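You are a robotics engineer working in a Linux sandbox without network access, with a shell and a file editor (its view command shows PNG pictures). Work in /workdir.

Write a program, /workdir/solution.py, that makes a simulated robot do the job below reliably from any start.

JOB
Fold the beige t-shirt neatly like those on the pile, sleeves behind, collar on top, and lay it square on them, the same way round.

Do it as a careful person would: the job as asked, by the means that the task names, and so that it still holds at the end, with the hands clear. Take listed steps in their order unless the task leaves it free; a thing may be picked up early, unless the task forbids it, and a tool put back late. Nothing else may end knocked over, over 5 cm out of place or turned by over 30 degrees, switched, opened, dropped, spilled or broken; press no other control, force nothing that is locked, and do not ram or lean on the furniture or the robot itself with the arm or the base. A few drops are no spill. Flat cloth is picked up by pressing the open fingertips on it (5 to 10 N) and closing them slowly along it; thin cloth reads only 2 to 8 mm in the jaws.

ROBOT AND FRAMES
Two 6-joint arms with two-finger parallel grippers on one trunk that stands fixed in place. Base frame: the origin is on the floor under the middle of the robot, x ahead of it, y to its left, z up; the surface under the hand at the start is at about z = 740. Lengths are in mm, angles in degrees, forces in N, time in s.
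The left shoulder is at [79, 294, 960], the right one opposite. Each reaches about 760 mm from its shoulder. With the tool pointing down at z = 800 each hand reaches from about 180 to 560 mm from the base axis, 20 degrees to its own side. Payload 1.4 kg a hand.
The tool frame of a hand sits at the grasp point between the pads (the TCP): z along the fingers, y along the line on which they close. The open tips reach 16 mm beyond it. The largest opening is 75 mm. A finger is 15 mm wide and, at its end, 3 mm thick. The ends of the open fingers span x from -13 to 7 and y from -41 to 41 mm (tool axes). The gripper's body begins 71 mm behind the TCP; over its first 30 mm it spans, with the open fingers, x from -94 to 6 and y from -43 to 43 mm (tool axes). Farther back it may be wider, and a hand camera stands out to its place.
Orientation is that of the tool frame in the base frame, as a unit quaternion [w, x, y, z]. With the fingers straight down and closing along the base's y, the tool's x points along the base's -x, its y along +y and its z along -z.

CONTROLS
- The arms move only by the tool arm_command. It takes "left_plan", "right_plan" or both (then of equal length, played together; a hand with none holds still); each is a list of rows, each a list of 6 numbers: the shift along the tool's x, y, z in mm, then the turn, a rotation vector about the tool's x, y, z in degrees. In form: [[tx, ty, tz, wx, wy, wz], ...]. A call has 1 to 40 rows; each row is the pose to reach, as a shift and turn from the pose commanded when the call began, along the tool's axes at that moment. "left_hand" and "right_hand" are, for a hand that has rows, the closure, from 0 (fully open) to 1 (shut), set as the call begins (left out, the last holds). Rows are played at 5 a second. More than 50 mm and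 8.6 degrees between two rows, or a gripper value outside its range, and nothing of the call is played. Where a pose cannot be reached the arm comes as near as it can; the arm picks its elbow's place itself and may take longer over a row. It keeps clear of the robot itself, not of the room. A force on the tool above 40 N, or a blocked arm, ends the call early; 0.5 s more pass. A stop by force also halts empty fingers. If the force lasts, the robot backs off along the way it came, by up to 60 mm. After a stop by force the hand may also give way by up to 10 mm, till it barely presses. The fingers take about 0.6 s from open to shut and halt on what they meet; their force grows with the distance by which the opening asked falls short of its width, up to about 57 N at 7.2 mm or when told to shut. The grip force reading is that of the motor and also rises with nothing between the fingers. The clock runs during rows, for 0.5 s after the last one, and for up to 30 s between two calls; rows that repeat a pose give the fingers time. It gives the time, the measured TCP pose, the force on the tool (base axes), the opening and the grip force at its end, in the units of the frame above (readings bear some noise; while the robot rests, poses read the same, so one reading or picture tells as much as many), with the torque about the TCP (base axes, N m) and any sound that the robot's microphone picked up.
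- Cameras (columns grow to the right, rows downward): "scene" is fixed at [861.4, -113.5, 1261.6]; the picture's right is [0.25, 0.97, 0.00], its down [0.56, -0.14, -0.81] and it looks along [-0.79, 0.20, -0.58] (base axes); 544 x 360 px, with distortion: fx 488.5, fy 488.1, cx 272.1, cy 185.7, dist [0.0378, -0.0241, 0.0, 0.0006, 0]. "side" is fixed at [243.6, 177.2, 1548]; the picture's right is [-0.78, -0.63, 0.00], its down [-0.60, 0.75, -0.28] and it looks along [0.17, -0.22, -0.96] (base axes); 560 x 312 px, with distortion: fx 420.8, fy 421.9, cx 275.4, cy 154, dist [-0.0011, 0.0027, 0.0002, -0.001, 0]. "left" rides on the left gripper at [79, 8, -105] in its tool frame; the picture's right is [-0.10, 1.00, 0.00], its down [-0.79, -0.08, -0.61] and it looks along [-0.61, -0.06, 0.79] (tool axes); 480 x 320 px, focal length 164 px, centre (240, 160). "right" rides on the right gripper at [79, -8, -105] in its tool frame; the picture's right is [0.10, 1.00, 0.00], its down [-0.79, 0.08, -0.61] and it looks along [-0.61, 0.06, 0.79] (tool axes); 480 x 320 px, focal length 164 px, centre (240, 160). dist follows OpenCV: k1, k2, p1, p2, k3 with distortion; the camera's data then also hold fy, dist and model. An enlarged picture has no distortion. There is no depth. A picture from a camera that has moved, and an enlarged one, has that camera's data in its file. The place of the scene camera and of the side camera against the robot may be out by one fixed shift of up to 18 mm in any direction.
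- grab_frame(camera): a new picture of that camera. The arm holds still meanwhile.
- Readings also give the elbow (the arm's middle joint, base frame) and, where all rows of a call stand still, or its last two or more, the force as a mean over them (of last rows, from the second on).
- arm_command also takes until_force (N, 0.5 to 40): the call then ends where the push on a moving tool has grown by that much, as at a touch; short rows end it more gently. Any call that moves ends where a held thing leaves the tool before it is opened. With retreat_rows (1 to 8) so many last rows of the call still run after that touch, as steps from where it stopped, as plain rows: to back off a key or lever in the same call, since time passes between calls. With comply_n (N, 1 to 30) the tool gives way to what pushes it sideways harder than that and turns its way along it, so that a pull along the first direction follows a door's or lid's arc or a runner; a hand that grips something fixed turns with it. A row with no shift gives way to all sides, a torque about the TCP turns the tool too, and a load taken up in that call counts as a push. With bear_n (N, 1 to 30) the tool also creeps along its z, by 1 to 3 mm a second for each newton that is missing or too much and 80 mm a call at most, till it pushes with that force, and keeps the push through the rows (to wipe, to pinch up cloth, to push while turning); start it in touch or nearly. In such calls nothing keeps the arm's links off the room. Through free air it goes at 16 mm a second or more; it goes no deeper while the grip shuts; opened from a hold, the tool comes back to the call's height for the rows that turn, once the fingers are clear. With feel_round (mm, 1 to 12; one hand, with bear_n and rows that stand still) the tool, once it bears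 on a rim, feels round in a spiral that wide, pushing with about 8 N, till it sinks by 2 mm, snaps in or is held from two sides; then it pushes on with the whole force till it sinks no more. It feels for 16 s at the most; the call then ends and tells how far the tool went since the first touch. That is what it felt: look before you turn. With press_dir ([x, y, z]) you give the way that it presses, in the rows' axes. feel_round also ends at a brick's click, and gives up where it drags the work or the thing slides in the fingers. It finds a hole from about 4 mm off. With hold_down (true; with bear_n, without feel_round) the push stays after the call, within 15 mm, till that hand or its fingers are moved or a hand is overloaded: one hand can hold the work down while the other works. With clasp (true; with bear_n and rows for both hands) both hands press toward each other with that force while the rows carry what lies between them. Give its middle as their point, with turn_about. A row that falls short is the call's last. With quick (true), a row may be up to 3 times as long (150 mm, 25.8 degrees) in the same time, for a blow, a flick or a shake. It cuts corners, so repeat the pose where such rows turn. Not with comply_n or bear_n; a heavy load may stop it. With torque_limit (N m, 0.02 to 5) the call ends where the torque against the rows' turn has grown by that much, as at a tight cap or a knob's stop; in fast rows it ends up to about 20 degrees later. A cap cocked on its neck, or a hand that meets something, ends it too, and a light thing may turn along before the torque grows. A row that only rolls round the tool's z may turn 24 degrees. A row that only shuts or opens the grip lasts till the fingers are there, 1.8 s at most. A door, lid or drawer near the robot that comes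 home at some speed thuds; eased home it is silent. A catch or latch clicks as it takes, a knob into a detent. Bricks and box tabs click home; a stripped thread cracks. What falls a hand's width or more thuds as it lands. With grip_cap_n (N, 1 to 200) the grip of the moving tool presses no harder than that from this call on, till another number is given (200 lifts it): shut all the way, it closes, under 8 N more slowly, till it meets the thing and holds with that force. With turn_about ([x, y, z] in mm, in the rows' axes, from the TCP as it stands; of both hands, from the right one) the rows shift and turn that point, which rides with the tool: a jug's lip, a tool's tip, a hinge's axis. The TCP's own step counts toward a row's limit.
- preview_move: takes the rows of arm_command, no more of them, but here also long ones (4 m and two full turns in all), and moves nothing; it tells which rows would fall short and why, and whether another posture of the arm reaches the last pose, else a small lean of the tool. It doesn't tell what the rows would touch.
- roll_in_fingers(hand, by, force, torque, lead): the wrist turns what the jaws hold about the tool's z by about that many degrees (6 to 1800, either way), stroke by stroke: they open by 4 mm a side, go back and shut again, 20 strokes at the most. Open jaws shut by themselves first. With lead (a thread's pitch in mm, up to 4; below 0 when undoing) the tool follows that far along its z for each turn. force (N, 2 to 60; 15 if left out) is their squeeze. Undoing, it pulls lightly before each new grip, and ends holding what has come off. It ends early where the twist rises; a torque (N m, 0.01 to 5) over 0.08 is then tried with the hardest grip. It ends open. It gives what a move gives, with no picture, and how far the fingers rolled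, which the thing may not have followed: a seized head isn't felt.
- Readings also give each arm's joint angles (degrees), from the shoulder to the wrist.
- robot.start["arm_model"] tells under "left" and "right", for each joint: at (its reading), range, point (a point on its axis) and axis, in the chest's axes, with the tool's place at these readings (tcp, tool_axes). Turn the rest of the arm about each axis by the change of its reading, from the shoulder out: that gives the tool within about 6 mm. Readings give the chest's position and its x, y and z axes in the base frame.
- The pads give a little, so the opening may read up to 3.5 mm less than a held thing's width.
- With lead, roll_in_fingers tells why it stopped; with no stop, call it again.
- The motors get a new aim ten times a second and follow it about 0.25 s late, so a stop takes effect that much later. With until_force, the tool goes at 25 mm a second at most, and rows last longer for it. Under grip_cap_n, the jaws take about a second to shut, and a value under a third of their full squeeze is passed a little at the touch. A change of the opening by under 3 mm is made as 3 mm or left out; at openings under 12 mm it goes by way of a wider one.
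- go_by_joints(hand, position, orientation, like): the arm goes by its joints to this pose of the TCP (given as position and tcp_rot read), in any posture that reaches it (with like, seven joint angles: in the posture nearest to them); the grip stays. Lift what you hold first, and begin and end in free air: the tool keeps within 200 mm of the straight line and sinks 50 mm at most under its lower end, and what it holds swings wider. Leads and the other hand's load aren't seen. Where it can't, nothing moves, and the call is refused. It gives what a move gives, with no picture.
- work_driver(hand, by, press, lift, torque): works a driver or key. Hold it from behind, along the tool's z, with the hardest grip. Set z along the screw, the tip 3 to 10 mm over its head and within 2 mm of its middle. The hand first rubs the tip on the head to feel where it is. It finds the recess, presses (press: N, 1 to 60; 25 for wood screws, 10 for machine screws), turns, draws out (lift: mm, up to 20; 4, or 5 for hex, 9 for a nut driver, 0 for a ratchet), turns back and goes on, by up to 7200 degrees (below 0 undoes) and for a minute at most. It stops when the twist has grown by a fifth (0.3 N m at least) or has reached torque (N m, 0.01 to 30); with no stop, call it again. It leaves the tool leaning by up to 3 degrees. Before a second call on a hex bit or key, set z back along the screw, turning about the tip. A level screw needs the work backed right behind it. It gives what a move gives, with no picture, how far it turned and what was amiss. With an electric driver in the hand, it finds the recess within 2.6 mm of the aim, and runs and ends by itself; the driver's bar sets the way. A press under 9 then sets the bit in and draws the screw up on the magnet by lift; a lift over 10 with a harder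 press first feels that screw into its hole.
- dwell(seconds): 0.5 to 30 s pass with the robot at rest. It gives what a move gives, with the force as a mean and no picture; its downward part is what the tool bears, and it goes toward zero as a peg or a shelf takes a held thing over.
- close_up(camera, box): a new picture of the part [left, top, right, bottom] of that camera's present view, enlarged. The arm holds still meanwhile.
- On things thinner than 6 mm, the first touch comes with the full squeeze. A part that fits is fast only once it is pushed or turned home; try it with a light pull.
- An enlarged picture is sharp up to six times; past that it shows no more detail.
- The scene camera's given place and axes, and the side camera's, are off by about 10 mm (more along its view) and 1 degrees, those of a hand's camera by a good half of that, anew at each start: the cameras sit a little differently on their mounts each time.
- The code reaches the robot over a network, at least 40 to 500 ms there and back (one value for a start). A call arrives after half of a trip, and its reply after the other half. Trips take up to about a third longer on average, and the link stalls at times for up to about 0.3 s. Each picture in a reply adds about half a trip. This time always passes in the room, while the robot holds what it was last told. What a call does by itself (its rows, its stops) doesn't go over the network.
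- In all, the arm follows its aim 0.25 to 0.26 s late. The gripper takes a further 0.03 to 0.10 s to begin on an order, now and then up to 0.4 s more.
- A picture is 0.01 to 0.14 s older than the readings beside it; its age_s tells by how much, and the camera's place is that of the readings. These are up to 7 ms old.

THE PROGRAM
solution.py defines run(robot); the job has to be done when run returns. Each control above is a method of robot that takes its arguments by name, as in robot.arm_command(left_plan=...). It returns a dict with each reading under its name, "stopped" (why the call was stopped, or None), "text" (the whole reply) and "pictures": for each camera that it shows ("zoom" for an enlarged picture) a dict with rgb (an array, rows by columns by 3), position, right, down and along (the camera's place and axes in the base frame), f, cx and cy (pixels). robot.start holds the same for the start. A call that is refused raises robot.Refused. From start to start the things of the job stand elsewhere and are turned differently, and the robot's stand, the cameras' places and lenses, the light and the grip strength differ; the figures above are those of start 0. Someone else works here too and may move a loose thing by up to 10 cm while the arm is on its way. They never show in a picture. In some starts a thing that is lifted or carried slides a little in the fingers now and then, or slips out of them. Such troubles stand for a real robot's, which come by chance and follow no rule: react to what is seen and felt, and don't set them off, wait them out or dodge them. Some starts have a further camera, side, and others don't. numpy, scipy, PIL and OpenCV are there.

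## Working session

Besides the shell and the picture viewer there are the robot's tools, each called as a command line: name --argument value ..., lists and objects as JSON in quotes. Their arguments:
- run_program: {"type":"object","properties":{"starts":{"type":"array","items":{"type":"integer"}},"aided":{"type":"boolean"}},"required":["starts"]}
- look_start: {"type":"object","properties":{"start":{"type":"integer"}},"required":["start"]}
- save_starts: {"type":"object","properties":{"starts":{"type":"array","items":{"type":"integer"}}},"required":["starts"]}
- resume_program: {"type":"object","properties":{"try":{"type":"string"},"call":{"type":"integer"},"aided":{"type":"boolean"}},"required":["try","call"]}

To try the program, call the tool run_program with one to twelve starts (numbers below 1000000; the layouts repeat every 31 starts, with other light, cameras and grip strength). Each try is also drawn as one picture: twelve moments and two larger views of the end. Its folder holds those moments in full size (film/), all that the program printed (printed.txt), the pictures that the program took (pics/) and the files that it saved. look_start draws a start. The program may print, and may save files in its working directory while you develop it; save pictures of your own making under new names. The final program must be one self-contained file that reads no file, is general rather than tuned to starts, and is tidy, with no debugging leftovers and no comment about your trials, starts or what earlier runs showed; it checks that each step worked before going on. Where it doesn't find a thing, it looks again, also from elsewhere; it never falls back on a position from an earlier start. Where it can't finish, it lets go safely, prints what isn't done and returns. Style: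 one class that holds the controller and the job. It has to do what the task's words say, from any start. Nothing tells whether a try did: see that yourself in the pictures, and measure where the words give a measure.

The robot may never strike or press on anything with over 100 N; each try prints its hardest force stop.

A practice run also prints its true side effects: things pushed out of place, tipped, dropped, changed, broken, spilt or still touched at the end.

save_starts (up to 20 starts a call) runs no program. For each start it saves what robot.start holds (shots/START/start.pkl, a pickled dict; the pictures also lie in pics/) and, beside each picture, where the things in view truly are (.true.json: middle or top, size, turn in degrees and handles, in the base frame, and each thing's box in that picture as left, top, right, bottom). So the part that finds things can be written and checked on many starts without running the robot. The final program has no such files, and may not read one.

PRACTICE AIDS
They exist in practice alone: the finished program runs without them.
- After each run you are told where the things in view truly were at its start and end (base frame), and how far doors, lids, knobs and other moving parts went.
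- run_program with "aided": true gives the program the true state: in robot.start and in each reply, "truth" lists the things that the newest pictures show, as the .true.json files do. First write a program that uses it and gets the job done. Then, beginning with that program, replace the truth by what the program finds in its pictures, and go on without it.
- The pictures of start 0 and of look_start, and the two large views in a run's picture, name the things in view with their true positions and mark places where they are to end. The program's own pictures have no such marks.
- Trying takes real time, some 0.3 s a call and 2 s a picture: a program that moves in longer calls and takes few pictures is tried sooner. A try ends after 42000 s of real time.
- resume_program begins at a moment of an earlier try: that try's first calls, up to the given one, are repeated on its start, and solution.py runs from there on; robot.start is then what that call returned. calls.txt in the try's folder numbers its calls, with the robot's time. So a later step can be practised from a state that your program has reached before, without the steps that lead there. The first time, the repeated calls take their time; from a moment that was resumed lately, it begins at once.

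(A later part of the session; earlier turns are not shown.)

View /workdir/dev/a.png

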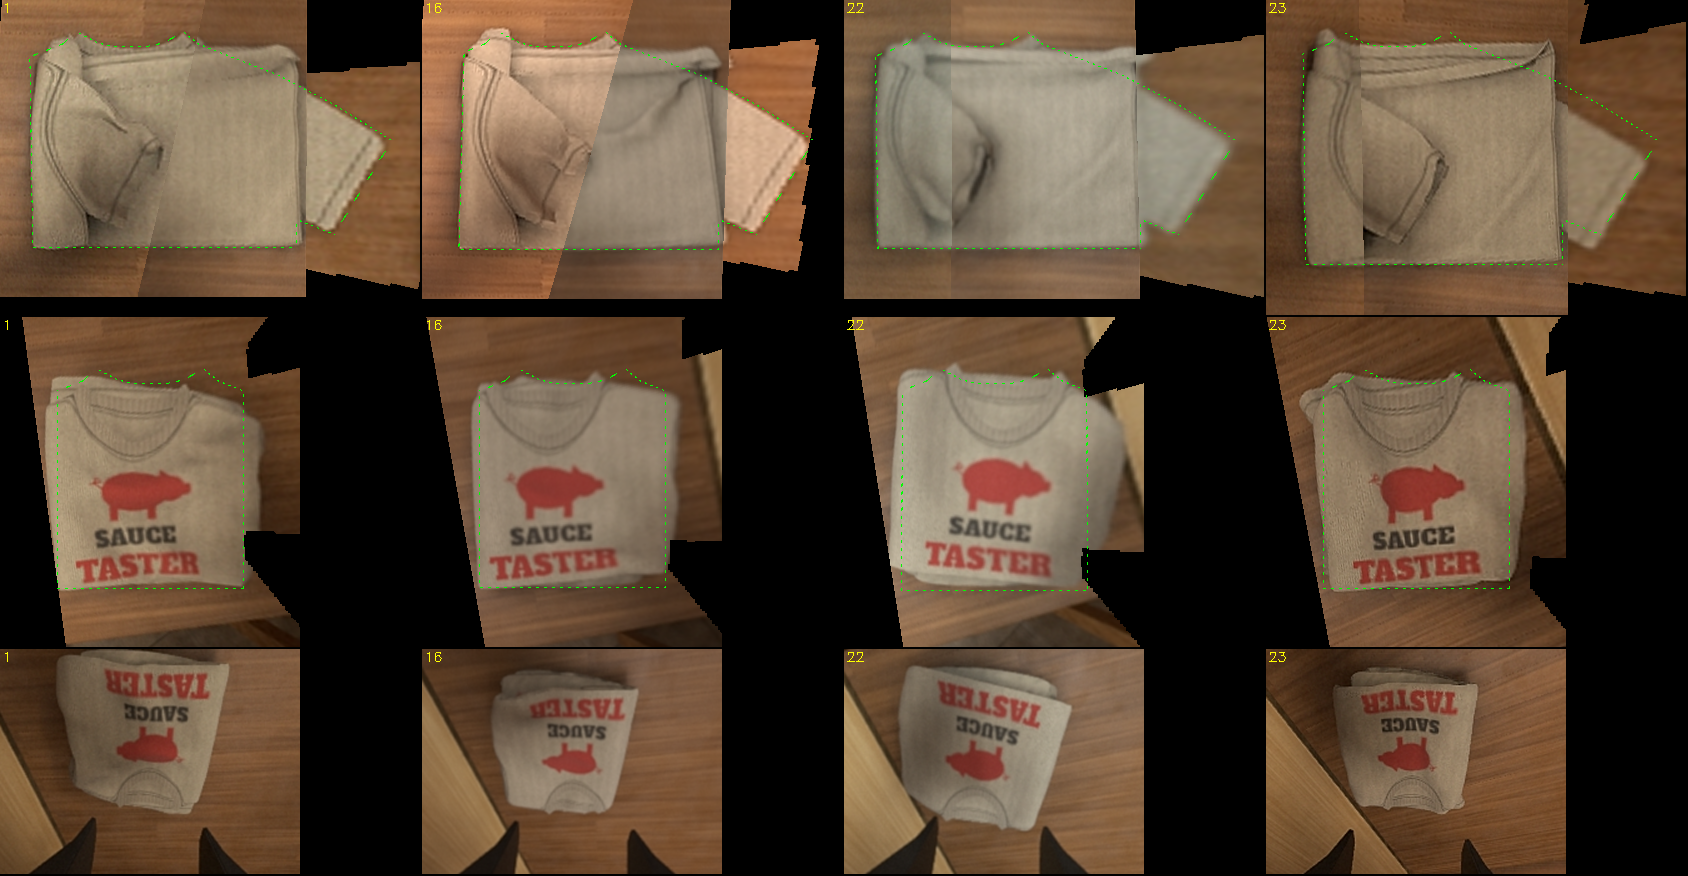

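View /workdir/runs/020_start22/film.png

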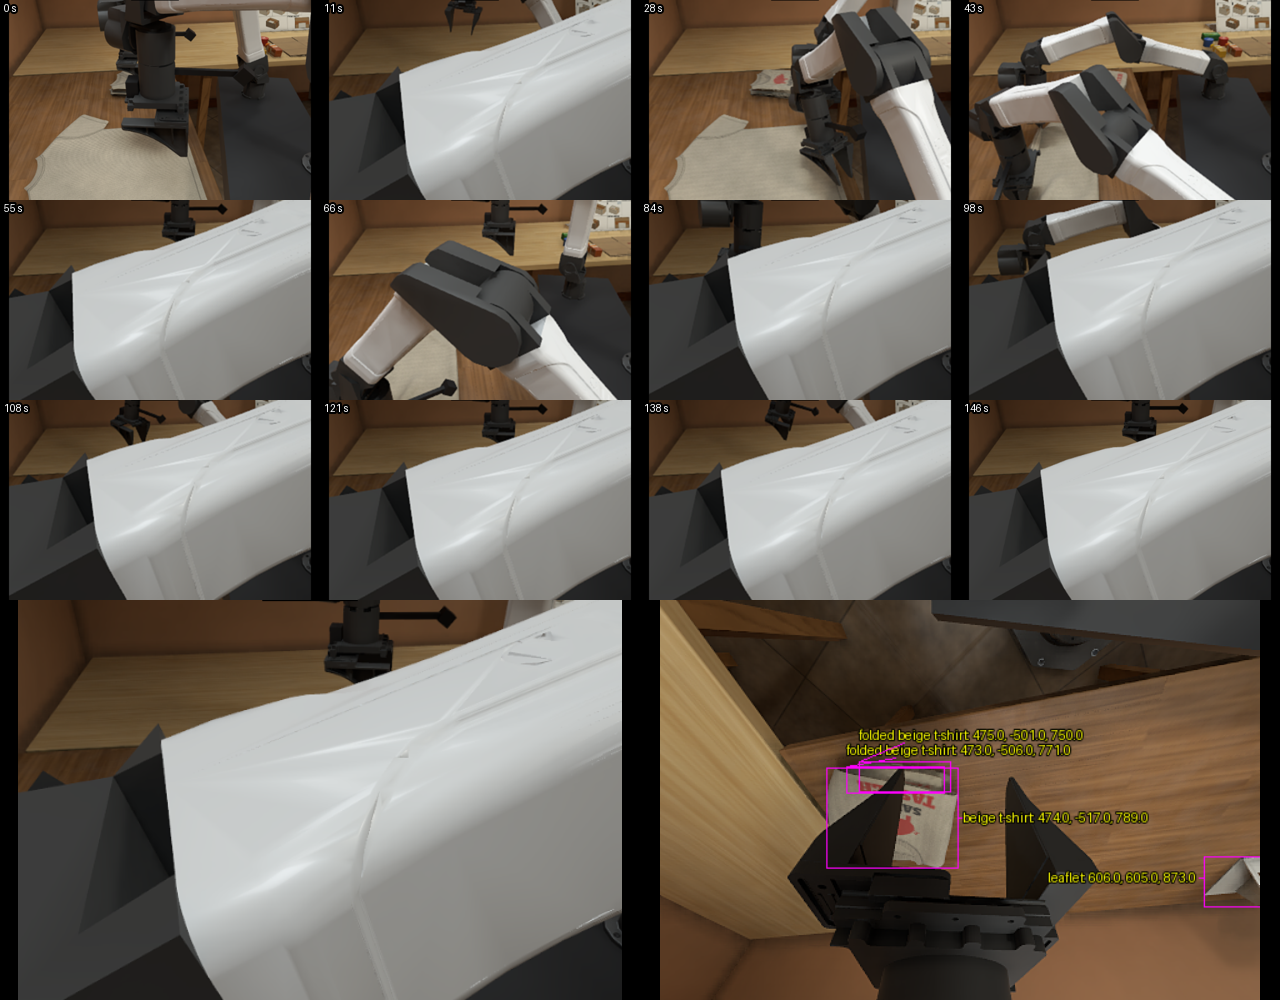

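```bash
cd /workdir; cat dev/core.py
```

```text
"""Folds a t-shirt that lies back up on the table and lays it on the pile beside it."""
import cv2
import numpy as np
from scipy.optimize import least_squares
from scipy.spatial.transform import Rotation

HANDS = ("right", "left")
SIDE = {"right": -1, "left": 1}
X, Y, Z = np.eye(3)
TABLE = 740.0

# The arm: link lengths in mm, joint stiffness in N mm / rad, places in the tool frame.
UPPER_ARM, FOREARM, WRIST_DROP, SHOULDER_OUT, FOREARM_BEND = 264.0, 252.2, 74.0, 20.0, 13.8
STIFFNESS = np.array([95, 95, 95, 15, 15, 15]) * 1e3
TIP = np.array([-3.0, 0.0, 16.0])
WRIST = np.array([-44.0, 0.0, -166.0])
FINGER_POINTS = np.array([[4.3, -39.0, 15.0], [4.3, 39.0, 15.0]])
OPEN = 75.0
# What an arm's readings may be off by: joint zeros and sag (degrees), and a linear field of shifts (mm).
ERROR_SPREAD = np.r_[1, 3, 3, 4, 2.5, 4, 0.7, 0.7, np.tile([10, 3, 3, 3], 3)]

# Half of the flat shirt's outline: u runs from the hem to the collar, v to the left.
OUTLINE = np.array([(0, 0), (0, 166.3), (261, 166.2), (246, 203.5), (340, 261.3), (376.3, 203),
                    (405.7, 147), (420.7, 108), (436.8, 67.2), (448.5, 53.2), (437.6, 33),
                    (433.9, 16), (433.7, 0)], float)
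NECK, COLLAR_TIPS = OUTLINE[-1, 0], OUTLINE[:, 0].max()
CLOTH, WOOD = 1, -1

# A shape is (x, y, yaw) and five cuts: each side's distance from the middle at hem and neck, and the bottom's u.
RIGHT, LEFT, BOTTOM = slice(3, 5), slice(5, 7), 7
CUT = {"right": RIGHT, "left": LEFT}
UNFOLDED = np.array([400.0, 400, 400, 400, -100])
FOLDED = np.array([94.0, 94, 94, 94, 219])
MIDDLE, PILE_TOP = 333.0, 42.0

# Poses over the shirt as (u, v outward, height, yaw outward, tilt).
WIDE_VIEWS = ((60, 120, 240, 0, 0), (150, 200, 240, -70, 0), (160, 60, 240, -20, 0), (100, 0, 200, 30, 0),
              (40, 80, 220, -90, 0))
NEAR_VIEWS = ((30, 100, 100, -90, 0), (40, 130, 110, 0, 0), (250, 120, 200, -50, 10), (320, 230, 120, -50, 0),
              (300, 210, 130, 20, 10), (290, 0, 170, 0, 20))


def turn(axis, degrees=1.0):
    return cv2.Rodrigues(np.radians(np.asarray(axis, float) * degrees))[0]


def turn_between(a, b):
    """The rotation vector, in degrees and base axes, that takes orientation a to b."""
    return np.degrees(Rotation.from_matrix(b @ a.T).as_rotvec())


def blend(a, b, share):
    return a[0] + (b[0] - a[0]) * share, turn(turn_between(a[1], b[1]), share) @ a[1]


def unit(vector):
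    return vector / np.linalg.norm(vector)


def tool(yaw, tilt=0.0, lean=0.0):
    """Fingers down, turned by yaw, tilted about the closing line and leaned along it."""
    return turn(Z, yaw) @ turn(X, lean) @ turn(-Y, tilt) @ np.diag([-1.0, 1.0, -1.0])


def place(frame, u, v, height=0.0):
    """The base-frame point at (u, v) of a frame (x, y, yaw) on the table."""
    return np.array([frame[0], frame[1], TABLE]) + turn(Z, frame[2]) @ [u, v, height]


def local(frame, points):
    """The (u, v) of base-frame points in a frame on the table."""
    return (np.asarray(points)[..., :2] - frame[:2]) @ turn(Z, frame[2])[:2, :2]


def outline_gap(points):
    """How far (u, v) points lie outside the flat shirt's outline."""
    edge = np.diff(OUTLINE, axis=0)
    offset = np.c_[points[:, 0], np.abs(points[:, 1])][:, None] - OUTLINE[:-1]
    along = np.clip((offset * edge).sum(2) / (edge * edge).sum(1), 0, 1)
    distance = np.linalg.norm(offset - along[..., None] * edge, axis=2)
    rows, nearest = np.arange(len(points)), distance.argmin(1)
    offset, edge = offset[rows, nearest], edge[nearest]
    return distance[rows, nearest] * np.sign(edge[:, 0] * offset[:, 1] - edge[:, 1] * offset[:, 0])


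def shape_gap(shape, points):
    """How far base-frame points lie outside a shape: a frame and the cuts that folds make in the outline."""
    uv = local(shape, points)
    share = np.c_[1 - uv[:, 0] / NECK, uv[:, 0] / NECK]
    return np.max([outline_gap(uv), -uv[:, 1] - share @ shape[RIGHT], uv[:, 1] - share @ shape[LEFT],
                   shape[BOTTOM] - uv[:, 0]], axis=0)


def robust_fit(misfit, start, spread, widths, expected=None):
    """Gauss-Newton steps that heed misfits of about each width in turn and keep near the expected values."""
    state, expected = start, start if expected is None else expected
    free = np.eye(len(start))[spread > 0] * spread
    for width in widths:
        now = misfit(state)
        slopes = np.array([misfit(state + 1e-5 * step) - now for step in free]).T / 1e-5
        weight = 0.4 / (1 + (now / width) ** 2) ** 0.75 / np.sqrt(width) * (np.abs(slopes / spread[spread > 0]).max(1) < 100)
        state = state - np.linalg.lstsq(np.vstack([slopes * weight[:, None], np.eye(len(free))]), np.r_[
            now * weight, (state - expected)[spread > 0] / spread[spread > 0]], rcond=None)[0] @ free
    return state


class ShirtFolder:
    def __init__(self, robot):
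        self.robot = robot
        self.reading = robot.start
        chest = np.array(robot.start["chest position"], float)
        self.base = {h: chest + np.array(robot.start["arm_model"][h]["point"][0]) * [1, 1, 0] for h in HANDS}
        self.sent = {h: self.read_pose(h) for h in HANDS}
        self.error = {h: np.zeros(len(ERROR_SPREAD)) for h in HANDS}
        self.stated_mount = {}
        for hand in HANDS:
            tip, axes = self.sent[hand]
            position, rows = self.camera_of(robot.start["pictures"][hand])
            self.stated_mount[hand] = axes.T @ (position - tip), rows @ axes
        self.mount = dict(self.stated_mount)
        self.colours = {}
        self.shirt = self.pile = None

    # The arms' geometry. A pose is (middle of the fingertips, tool axes).

    def read_pose(self, hand):
        w, x, y, z = self.reading[hand + "_tcp_rot"]
        axes = Rotation.from_quat([x, y, z, w]).as_matrix()
        return np.array(self.reading[hand + "_position"]) + axes @ TIP, axes

    def linkage(self, hand, pose):
        """Each joint's point and axis for a pose, and whether the joints' ranges allow it."""
        tip, axes = pose
        base, fingers = self.base[hand], axes[:, 2]
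        wrist = tip + axes @ (WRIST - TIP)
        out = unit((wrist - base) * [1, 1, 0])
        across = np.array([-out[1], out[0], 0.0])
        pitch = np.arctan2(-fingers[2], fingers @ out)
        drop = np.cos(pitch) * out - np.sin(pitch) * Z
        hinge = np.sin(pitch) * out + np.cos(pitch) * Z
        shoulder, knuckle = base + SHOULDER_OUT * out, wrist - WRIST_DROP * drop
        span = knuckle - shoulder
        length = np.linalg.norm(span)
        rise = np.arccos(np.clip((length ** 2 + UPPER_ARM ** 2 - FOREARM ** 2) / (2 * length * UPPER_ARM), -1, 1))
        elbow = shoulder + turn(across, -np.degrees(rise)) @ span * UPPER_ARM / length
        forearm = knuckle - elbow
        bend = np.degrees(pitch - np.arctan2(-forearm[2], forearm @ out)) - FOREARM_BEND
        roll = np.degrees(np.arctan2(-axes[:, 1] @ hinge, -axes[:, 0] @ hinge))
        allowed = 130 < length < 505 and abs(bend) < 85 and abs(roll) < 115
        return (np.array([base, shoulder, elbow, knuckle, wrist, wrist]),
                np.array([Z, across, across, across, hinge, fingers]), allowed)

    def bent(self, hand, pose, angles):
        """The pose after turning each joint by a few degrees."""
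        tip, axes = pose
        points, directions, _ = self.linkage(hand, pose)
        for point, direction, angle in list(zip(points, directions, angles))[::-1]:
            rotation = turn(direction, angle)
            tip, axes = point + rotation @ (tip - point), rotation @ axes
        return tip, axes

    def actual(self, hand, pose):
        """Where the hand truly is when the motors read this pose."""
        error = self.error[hand]
        angles = error[:6].copy()
        angles[1:3] += error[6:8] * (np.linalg.norm((pose[0] - self.base[hand])[:2]) - 450) / 200
        tip, axes = self.bent(hand, pose, angles)
        return tip + error[8:].reshape(3, 4) @ np.r_[1, (pose[0] - [450, 0, 880]) / 200], axes

    def nominal(self, hand, pose, ease=True):
        """The pose to ask of the motors; with ease the tool is tilted as far as the reach needs."""
        tip, axes = pose
        for _ in range(3):
            true_tip, true_axes = self.actual(hand, (tip, axes))
            tip, axes = tip + pose[0] - true_tip, pose[1] @ true_axes.T @ axes
            if ease:
                axes = self.eased(hand, (tip, axes))[1]
        return tip, axes

    def eased(self, hand, pose):
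        _, directions, allowed = self.linkage(hand, pose)
        if not allowed:
            for angle in np.outer(np.arange(1.5, 80, 1.5), [-1, 1]).ravel():
                tilted = pose[0], turn(directions[1], angle) @ pose[1]
                if self.linkage(hand, tilted)[2]:
                    return tilted
        return pose

    def reaches(self, hand, pose):
        return self.linkage(hand, self.nominal(hand, pose, ease=False))[2]

    def steepest(self, hand, tip, yaw, lean=0.0, least=0):
        """The most upright tool that reaches a point with some room to spare, or None."""
        for tilt in range(least, 52, 2):
            axes = tool(yaw, tilt, lean)
            if all(self.reaches(hand, (tip + rise * Z, axes)) for rise in (-12, 25)):
                return axes
        return None

    def pressed(self, hand, pose, force):
        """The command under which the soft joints press down at a pose with that force."""
        points, directions, _ = self.linkage(hand, pose)
        torque = np.cross(directions, pose[0] - points) @ (-force * Z)
        return self.bent(hand, pose, np.degrees(torque / STIFFNESS))

    def pose(self, hand):
        return self.actual(hand, self.read_pose(hand))

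    def aim(self, hand):
        return self.actual(hand, self.sent[hand])

    def opening(self, hand):
        return self.reading[hand + "_grip_width"]

    # Motion

    def command(self, **arguments):
        self.reading = self.robot.arm_command(**arguments)

    def plan(self, hand, poses):
        tip, axes = self.sent[hand]
        return [np.r_[axes.T @ (p - r @ TIP - tip) + TIP, axes.T @ turn_between(axes, r)].tolist() for p, r in poses]

    def can_press(self, hand, pose):
        """Whether the arm, by its own preview, keeps clear of the robot when it presses down at a pose."""
        tip, axes = self.pressed(hand, self.nominal(hand, pose), 12)
        way = [(tip + 120 * Z, axes), (tip + 40 * Z, axes), (tip - 6 * X, axes)]
        return "fall short" not in self.robot.preview_move(**{hand + "_plan": self.plan(hand, way)})["text"]

    def rows_along(self, ways, step, swing, ease):
        """Cuts the hands' ways into equal numbers of poses no more than step and swing apart."""
        rows = {h: [self.sent[h]] for h in ways}
        for goals in zip(*ways.values()):
            legs = {h: (rows[h][-1], goal) for h, goal in zip(ways, goals)}
            count = int(np.ceil(max(max(np.linalg.norm(b[0] - a[0]) / step, 1,
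                                        np.linalg.norm(turn_between(a[1], b[1])) / swing) for a, b in legs.values())))
            for hand, (a, b) in legs.items():
                poses = [blend(a, b, (k + 1) / count) for k in range(count)]
                rows[hand] += [self.eased(hand, pose) for pose in poses] if ease else poses
        return {h: rows[h][1:] for h in ways}

    def play(self, ways, step=44.0, opening=None, hold=0, **options):
        """Plays ways of motor poses; tells whether they were played to the end."""
        poses = self.rows_along(self.rows_along(ways, step, 7.9, True), 46.0, 8.4, False)
        poses = {h: way + way[-1:] * hold for h, way in poses.items()}
        for first in range(0, len(next(iter(poses.values()))), 40):
            arguments = dict(options)
            for hand, way in poses.items():
                arguments[hand + "_plan"] = self.plan(hand, way[first:first + 40])
                if opening is not None:
                    arguments[hand + "_hand"] = 1 - opening / OPEN
            self.command(**arguments)
            for hand, way in poses.items():
                self.sent[hand] = way[first:first + 40][-1]
            astray = [h for h in ways if np.linalg.norm(self.sent[h][0] - self.read_pose(h)[0]) > 70]
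            if self.reading["stopped"] or astray or "as far as" in self.reading["text"]:
                self.sent.update({h: self.read_pose(h) for h in ways})
                return False
        return True

    def follow(self, ways, **options):
        return self.play({h: [self.nominal(h, pose) for pose in way] for h, way in ways.items()}, **options)

    def go(self, goals, **options):
        return self.follow({h: [pose] for h, pose in goals.items()}, **options)

    def grip(self, hands, opening, hold=1):
        return self.play({h: [self.sent[h]] for h in hands}, opening=opening, hold=hold)

    # Pictures

    @staticmethod
    def camera_of(picture):
        return np.array(picture["position"], float), np.array([picture[k] for k in ("right", "down", "along")], float)

    @staticmethod
    def shades(rgb):
        """Per pixel: a tint that tells wood from cloth in glare and shadow, brightness, redness and yellowness."""
        red, green, blue = np.log(cv2.GaussianBlur(rgb.astype(np.float32), (0, 0), 0.8) + 2).transpose(2, 0, 1)
        return np.array([red - 1.25 * green + 0.25 * blue, np.exp(green), red - green, green - blue])

    @staticmethod
    def pixels(view, points):
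        """Where points given in the camera's axes show in a picture."""
        depth = np.where(points[..., 2:] > 1, points[..., 2:], np.nan)
        return np.nan_to_num(points[..., :2] / depth * view["f"] + [view["cx"], view["cy"]], nan=-1e4)

    def view_of(self, hand, picture):
        position, rows = self.camera_of(picture)
        offset, mount_rows = self.stated_mount[hand]
        axes = Rotation.from_matrix(rows.T @ mount_rows).as_matrix()
        return dict(picture, hand=hand, pose=(position - axes @ offset, axes), opening=self.opening(hand))

    def snap(self, hand):
        return self.view_of(hand, self.robot.grab_frame(camera=hand)["pictures"][hand])

    def camera(self, view):
        tip, axes = self.actual(view["hand"], view["pose"])
        offset, rows = self.mount[view["hand"]]
        return tip + axes @ offset, rows @ axes.T

    def clear_of_gripper(self, view):
        """The part of a picture that the gripper does not hide."""
        offset, rows = self.mount[view["hand"]]
        tips = FINGER_POINTS * [1, (view["opening"] + 3) / (OPEN + 3), 1] - TIP
        a, b = self.pixels(view, (tips - offset) @ rows.T)
        grid = np.dstack(np.meshgrid(*map(np.arange, view["rgb"].shape[1::-1]))) - (a + b) / 2
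        along = unit(rows[:2, 1])
        aside, below = np.abs(grid @ along) - np.linalg.norm(b - a) / 2, grid @ [-along[1], along[0]]
        return (below < -6) | ((aside < -9) & (below < 45)) | (aside > 1.25 * below + 12)

    def learn_colours(self, view):
        """Splits the bright part of a view of shirt and table into its two tints."""
        shades, usable = self.shades(view["rgb"]), self.clear_of_gripper(view)
        usable[:, :70] = usable[:, -70:] = False
        shades = shades[:, usable & (shades[1] > 0.4 * np.percentile(shades[1][usable], 90))]
        tint = shades[0]
        split = np.percentile(tint, [10, 90]).mean()
        for _ in range(8):
            split = 0.5 * np.median(tint[tint < split]) + 0.5 * np.median(tint[tint >= split])
        self.colours[view["hand"]] = split, *np.median(shades[1:, tint < split], axis=1)

    def labels(self, view):
        if "labels" not in view:
            split, bright, cloth_red, cloth_yellow = self.colours[view["hand"]]
            tint, light, red, yellow = self.shades(view["rgb"])
            red, yellow, square = red - cloth_red, yellow - cloth_yellow, np.ones((3, 3), np.uint8)
            printed = np.uint8((red > 0.17) & (yellow < 0.25 * red) & (light > 0.2 * bright))
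            printed = cv2.dilate(cv2.morphologyEx(printed, cv2.MORPH_OPEN, square), square, iterations=2)
            cloth = cv2.morphologyEx((tint < split) & (light > 0.42 * bright) | printed, cv2.MORPH_OPEN, square) > 0
            wood = (tint >= split) & (light > 0.2 * bright) & ~cloth
            view["labels"] = (CLOTH * cloth + WOOD * wood) * self.clear_of_gripper(view) * self.clear_of_pile(view)
        return view["labels"]

    def clear_of_pile(self, view):
        """The part of a picture that the pile, once it is found, does not take up."""
        clear = np.ones(view["rgb"].shape[:2], np.uint8)
        if self.pile is not None:
            position, rows = self.camera(view)
            box = np.array([place(self.pile, u, v, height) for u in np.linspace(212, 456, 6)
                            for v in np.linspace(-104, 104, 6) for height in (0, PILE_TOP + 4)])
            box = (box - position) @ rows.T
            box = box[box[:, 2] > 20]
            if len(box) > 2:
                cv2.fillConvexPoly(clear, cv2.convexHull(np.int32(self.pixels(view, box))), 0)
        return clear

    def edge_rays(self, view):
        """Rays, in the camera's axes, to places where cloth borders on wood."""
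        if "rays" not in view:
            labels, found = np.pad(self.labels(view), 4), []
            for dy, dx in ((0, 1), (1, 0), (0, -1), (-1, 0)):
                def ahead(count):
                    return np.roll(labels, (-count * dy, -count * dx), (0, 1))
                y, x = np.nonzero((labels == CLOTH) & (ahead(1) != CLOTH) & (ahead(2) == WOOD)
                                  & (ahead(4) == WOOD) & (ahead(-3) == CLOTH))
                found.append(np.c_[x + dx / 2, y + dy / 2] - 3.5)
            spots = np.vstack(found)[::2]
            view["rays"] = np.c_[(spots - [view["cx"], view["cy"]]) / view["f"], np.ones(len(spots))]
        return view["rays"]

    def edge_points(self, view, height=2.0):
        """The cloth's edge on a level plane, and how many pixels a millimetre there is worth."""
        position, rows = self.camera(view)
        rays = self.edge_rays(view) @ rows
        rays /= np.linalg.norm(rays, axis=1, keepdims=True)
        slope = np.maximum(-rays[:, 2], 1e-3)
        distance = (position[2] - TABLE - height) / slope
        return position + rays * distance[:, None], view["f"] * np.sqrt(slope) / distance

    def top_view(self, views, frame, us, vs, height=2.0):
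        """Cloth (above 0), wood (below 0) and unseen (0) on a grid; nearer and steeper views count more."""
        grid = place(frame, 0, 0, height) + np.dstack(np.meshgrid(us, vs, indexing="ij")) @ turn(Z, frame[2]).T[:2]
        total, weights = np.zeros(grid.shape[:2]), np.full(grid.shape[:2], 1e-9)
        for view in views:
            position, rows = self.camera(view)
            spots = np.float32(self.pixels(view, (grid - position) @ rows.T) - 0.5)
            seen = cv2.remap(np.float32(self.labels(view)), spots[..., 0], spots[..., 1], cv2.INTER_LINEAR)
            distance = np.linalg.norm(grid - position, axis=2)
            weight = ((position[2] - TABLE - height) / distance) ** 4 * (300 / distance) ** 2
            total += seen * weight
            weights += np.abs(seen) * weight
        return total / weights

    # Finding the shirt, and the errors of the arms and cameras against it

    def learn_mount(self, view):
        """Corrects the camera's place on the hand by the two open fingertips that it shows."""
        scale, corner = 4, np.array([150, 105])
        patch = cv2.resize(np.float32(view["rgb"][105:185, 150:330, 0]), None, fx=scale, fy=scale,
                           interpolation=cv2.INTER_CUBIC)
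        dark, tips = np.percentile(patch, 5), []
        for index, half in enumerate(np.hsplit(patch, 2)):
            limit = dark + 0.4 * (np.percentile(half, 60) - dark)
            for _ in range(2):
                parts = cv2.connectedComponents(np.uint8(half < limit))[1]
                y, x = np.nonzero(parts == np.bincount(parts[-1], parts[-1] > 0).argmax())
                top = y < y.min() + 2 * scale
                if y.min() < 4 * scale:
                    return None
                above = half[y.min() - 4 * scale:y.min() - 2 * scale, x[top].min():x[top].max() + 1]
                limit = (dark + np.median(above)) / 2
            tips.append(corner + (np.array([x[top].mean() + index * half.shape[1], y[top].mean()]) + 0.5) / scale)
        offset, rows = self.stated_mount[view["hand"]]

        def misfit(change):
            seen = self.pixels(view, (FINGER_POINTS - TIP - offset - change[:3]) @ turn(change[3:]) @ rows.T)
            return np.r_[(seen - tips).ravel() / 0.3, change[:3] / 7, change[3:] / 0.5]
        return least_squares(misfit, np.zeros(6)).x

    def search(self, views, cuts, yaws, height=2.0, near=None):
        """The shape with these cuts that best covers what the views show, within 150 mm of near if given."""
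        cell, size, corner = 6.0, 110, np.array([-200, -1000])
        xs, ys = np.arange(corner[0], 1100, cell), np.arange(corner[1], 900, cell)
        seen = np.float32(self.top_view(views, np.zeros(3), xs, ys, height))
        grid = (np.dstack(np.meshgrid(np.arange(size), np.arange(size), indexing="ij")) - size / 2) * cell
        middles = np.dstack(np.meshgrid(xs[:1 - size], ys[:1 - size], indexing="ij")) + size / 2 * cell
        middle_u, best = (max(cuts[-1], 0) + NECK) / 2, (-np.inf, None)
        for yaw in yaws:
            origin = turn(Z, yaw)[:2, 0] * -middle_u
            gap = shape_gap(np.r_[origin, yaw, cuts], grid.reshape(-1, 2)).reshape(size, size)
            score = cv2.matchTemplate(seen, np.float32((gap < 0) - 1.0 * ((gap > 0) & (gap < 40))), cv2.TM_CCORR)
            if near is not None:
                score[np.linalg.norm(middles - place(near, middle_u, 0)[:2], axis=2) > 150] = -np.inf
            if score.max() > best[0]:
                best = score.max(), np.r_[middles.reshape(-1, 2)[score.argmax()] + origin, yaw, cuts]
        return best[1]

    def fit_shape(self, views, guess, spread, heights=(2.0,), keep=None):
        """Fits a shape that fills these heights to the cloth's edges; also gives how many points lie on it."""
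        layers = [np.concatenate([self.edge_points(view, height)[0] for view in views]) for height in heights]
        worth = np.concatenate([self.edge_points(view, heights[-1])[1] for view in views])
        kept = np.abs(shape_gap(guess, layers[-1])) < 70
        if keep is not None:
            kept &= keep(*local(guess, layers[-1]).T)

        def misfit(shape):
            return np.min([shape_gap(shape, points[kept]) for points in layers], axis=0) * np.minimum(worth[kept], 0.7)
        shape = robust_fit(misfit, guess, np.array(spread, float), (12, 8, 5, 3, 2, 2, 1.5, 1.5))
        return shape, int((np.abs(misfit(shape)) < 1.5).sum())

    def fit_errors(self, views):
        """Fits the shirt's frame and both arms' errors to the outline in all views."""
        def misfit(values):
            self.shirt, self.error = np.r_[values[:3], UNFOLDED], dict(zip(HANDS, np.split(values[3:], 2)))
            return np.concatenate([outline_gap(local(self.shirt, points)) * worth
                                   for points, worth in map(self.edge_points, views)])
        start = np.r_[self.shirt[:3], self.error["right"], self.error["left"]]
        misfit(robust_fit(misfit, start, np.r_[200, 200, 50, ERROR_SPREAD, ERROR_SPREAD], (12, 8, 5, 3, 2, 1.5, 1, 1),
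                          start * (np.arange(len(start)) < 3)))

    def agreement(self, view, frame):
        """The share of the cloth's edge near the outline that lies on it."""
        points, worth = self.edge_points(view)
        gap = np.abs(outline_gap(local(frame, points)))
        return (gap * worth < 2.5).sum() / max((gap < 30).sum(), 40)

    def over(self, hand, u, v, height, yaw=0.0, tilt=0.0):
        """A pose over the shirt; v and yaw count outward, to the hand's own side."""
        return place(self.shirt, u, SIDE[hand] * v, height), tool(self.shirt[2] + SIDE[hand] * yaw, tilt)

    def parked(self, hand):
        return np.array([260.0, SIDE[hand] * 400.0, 960.0]), tool(0)

    def calibrate(self):
        for spot in ((330, 150), (400, 120), (300, 300)):
            self.go({h: (np.array([spot[0], SIDE[h] * spot[1] + 20, 980.0]), tool(10)) for h in HANDS}, opening=OPEN)
            views = [self.snap(h) for h in HANDS]
            for view in views:
                self.learn_colours(view)
            self.shirt = self.search(views, UNFOLDED, range(-180, 180, 6))
            self.go({h: self.parked(h) for h in HANDS})
            views, mounts = [], {}
            for hand in HANDS:
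                for pose in WIDE_VIEWS:
                    self.go({hand: self.over(hand, *pose)})
                    views.append(self.snap(hand))
                self.go({hand: self.parked(hand)})
                self.learn_colours(views[-len(WIDE_VIEWS)])
                mounts = [m for m in map(self.learn_mount, views[-len(WIDE_VIEWS):]) if m is not None]
                change = np.median(mounts, axis=0) if mounts else np.zeros(6)
                offset, rows = self.stated_mount[hand]
                self.mount[hand] = offset + change[:3], rows @ turn(change[3:]).T
            self.shirt = self.search(views, UNFOLDED, self.shirt[2] + np.arange(-12, 13, 3))
            self.fit_errors(views)
            for hand in HANDS:
                for pose in NEAR_VIEWS:
                    self.go({hand: self.over(hand, *pose)})
                    views.append(self.snap(hand))
                self.go({hand: self.parked(hand)})
            self.fit_errors(views)
            self.note("calibrated", self.shirt, [round(self.agreement(v, self.shirt), 2) for v in views], self.error)
            if np.percentile([self.agreement(view, self.shirt) for view in views], 15) > 0.55:
                return views
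            self.error = {h: np.zeros(len(ERROR_SPREAD)) for h in HANDS}
        raise RuntimeError("no t-shirt was found lying flat on the table")
```

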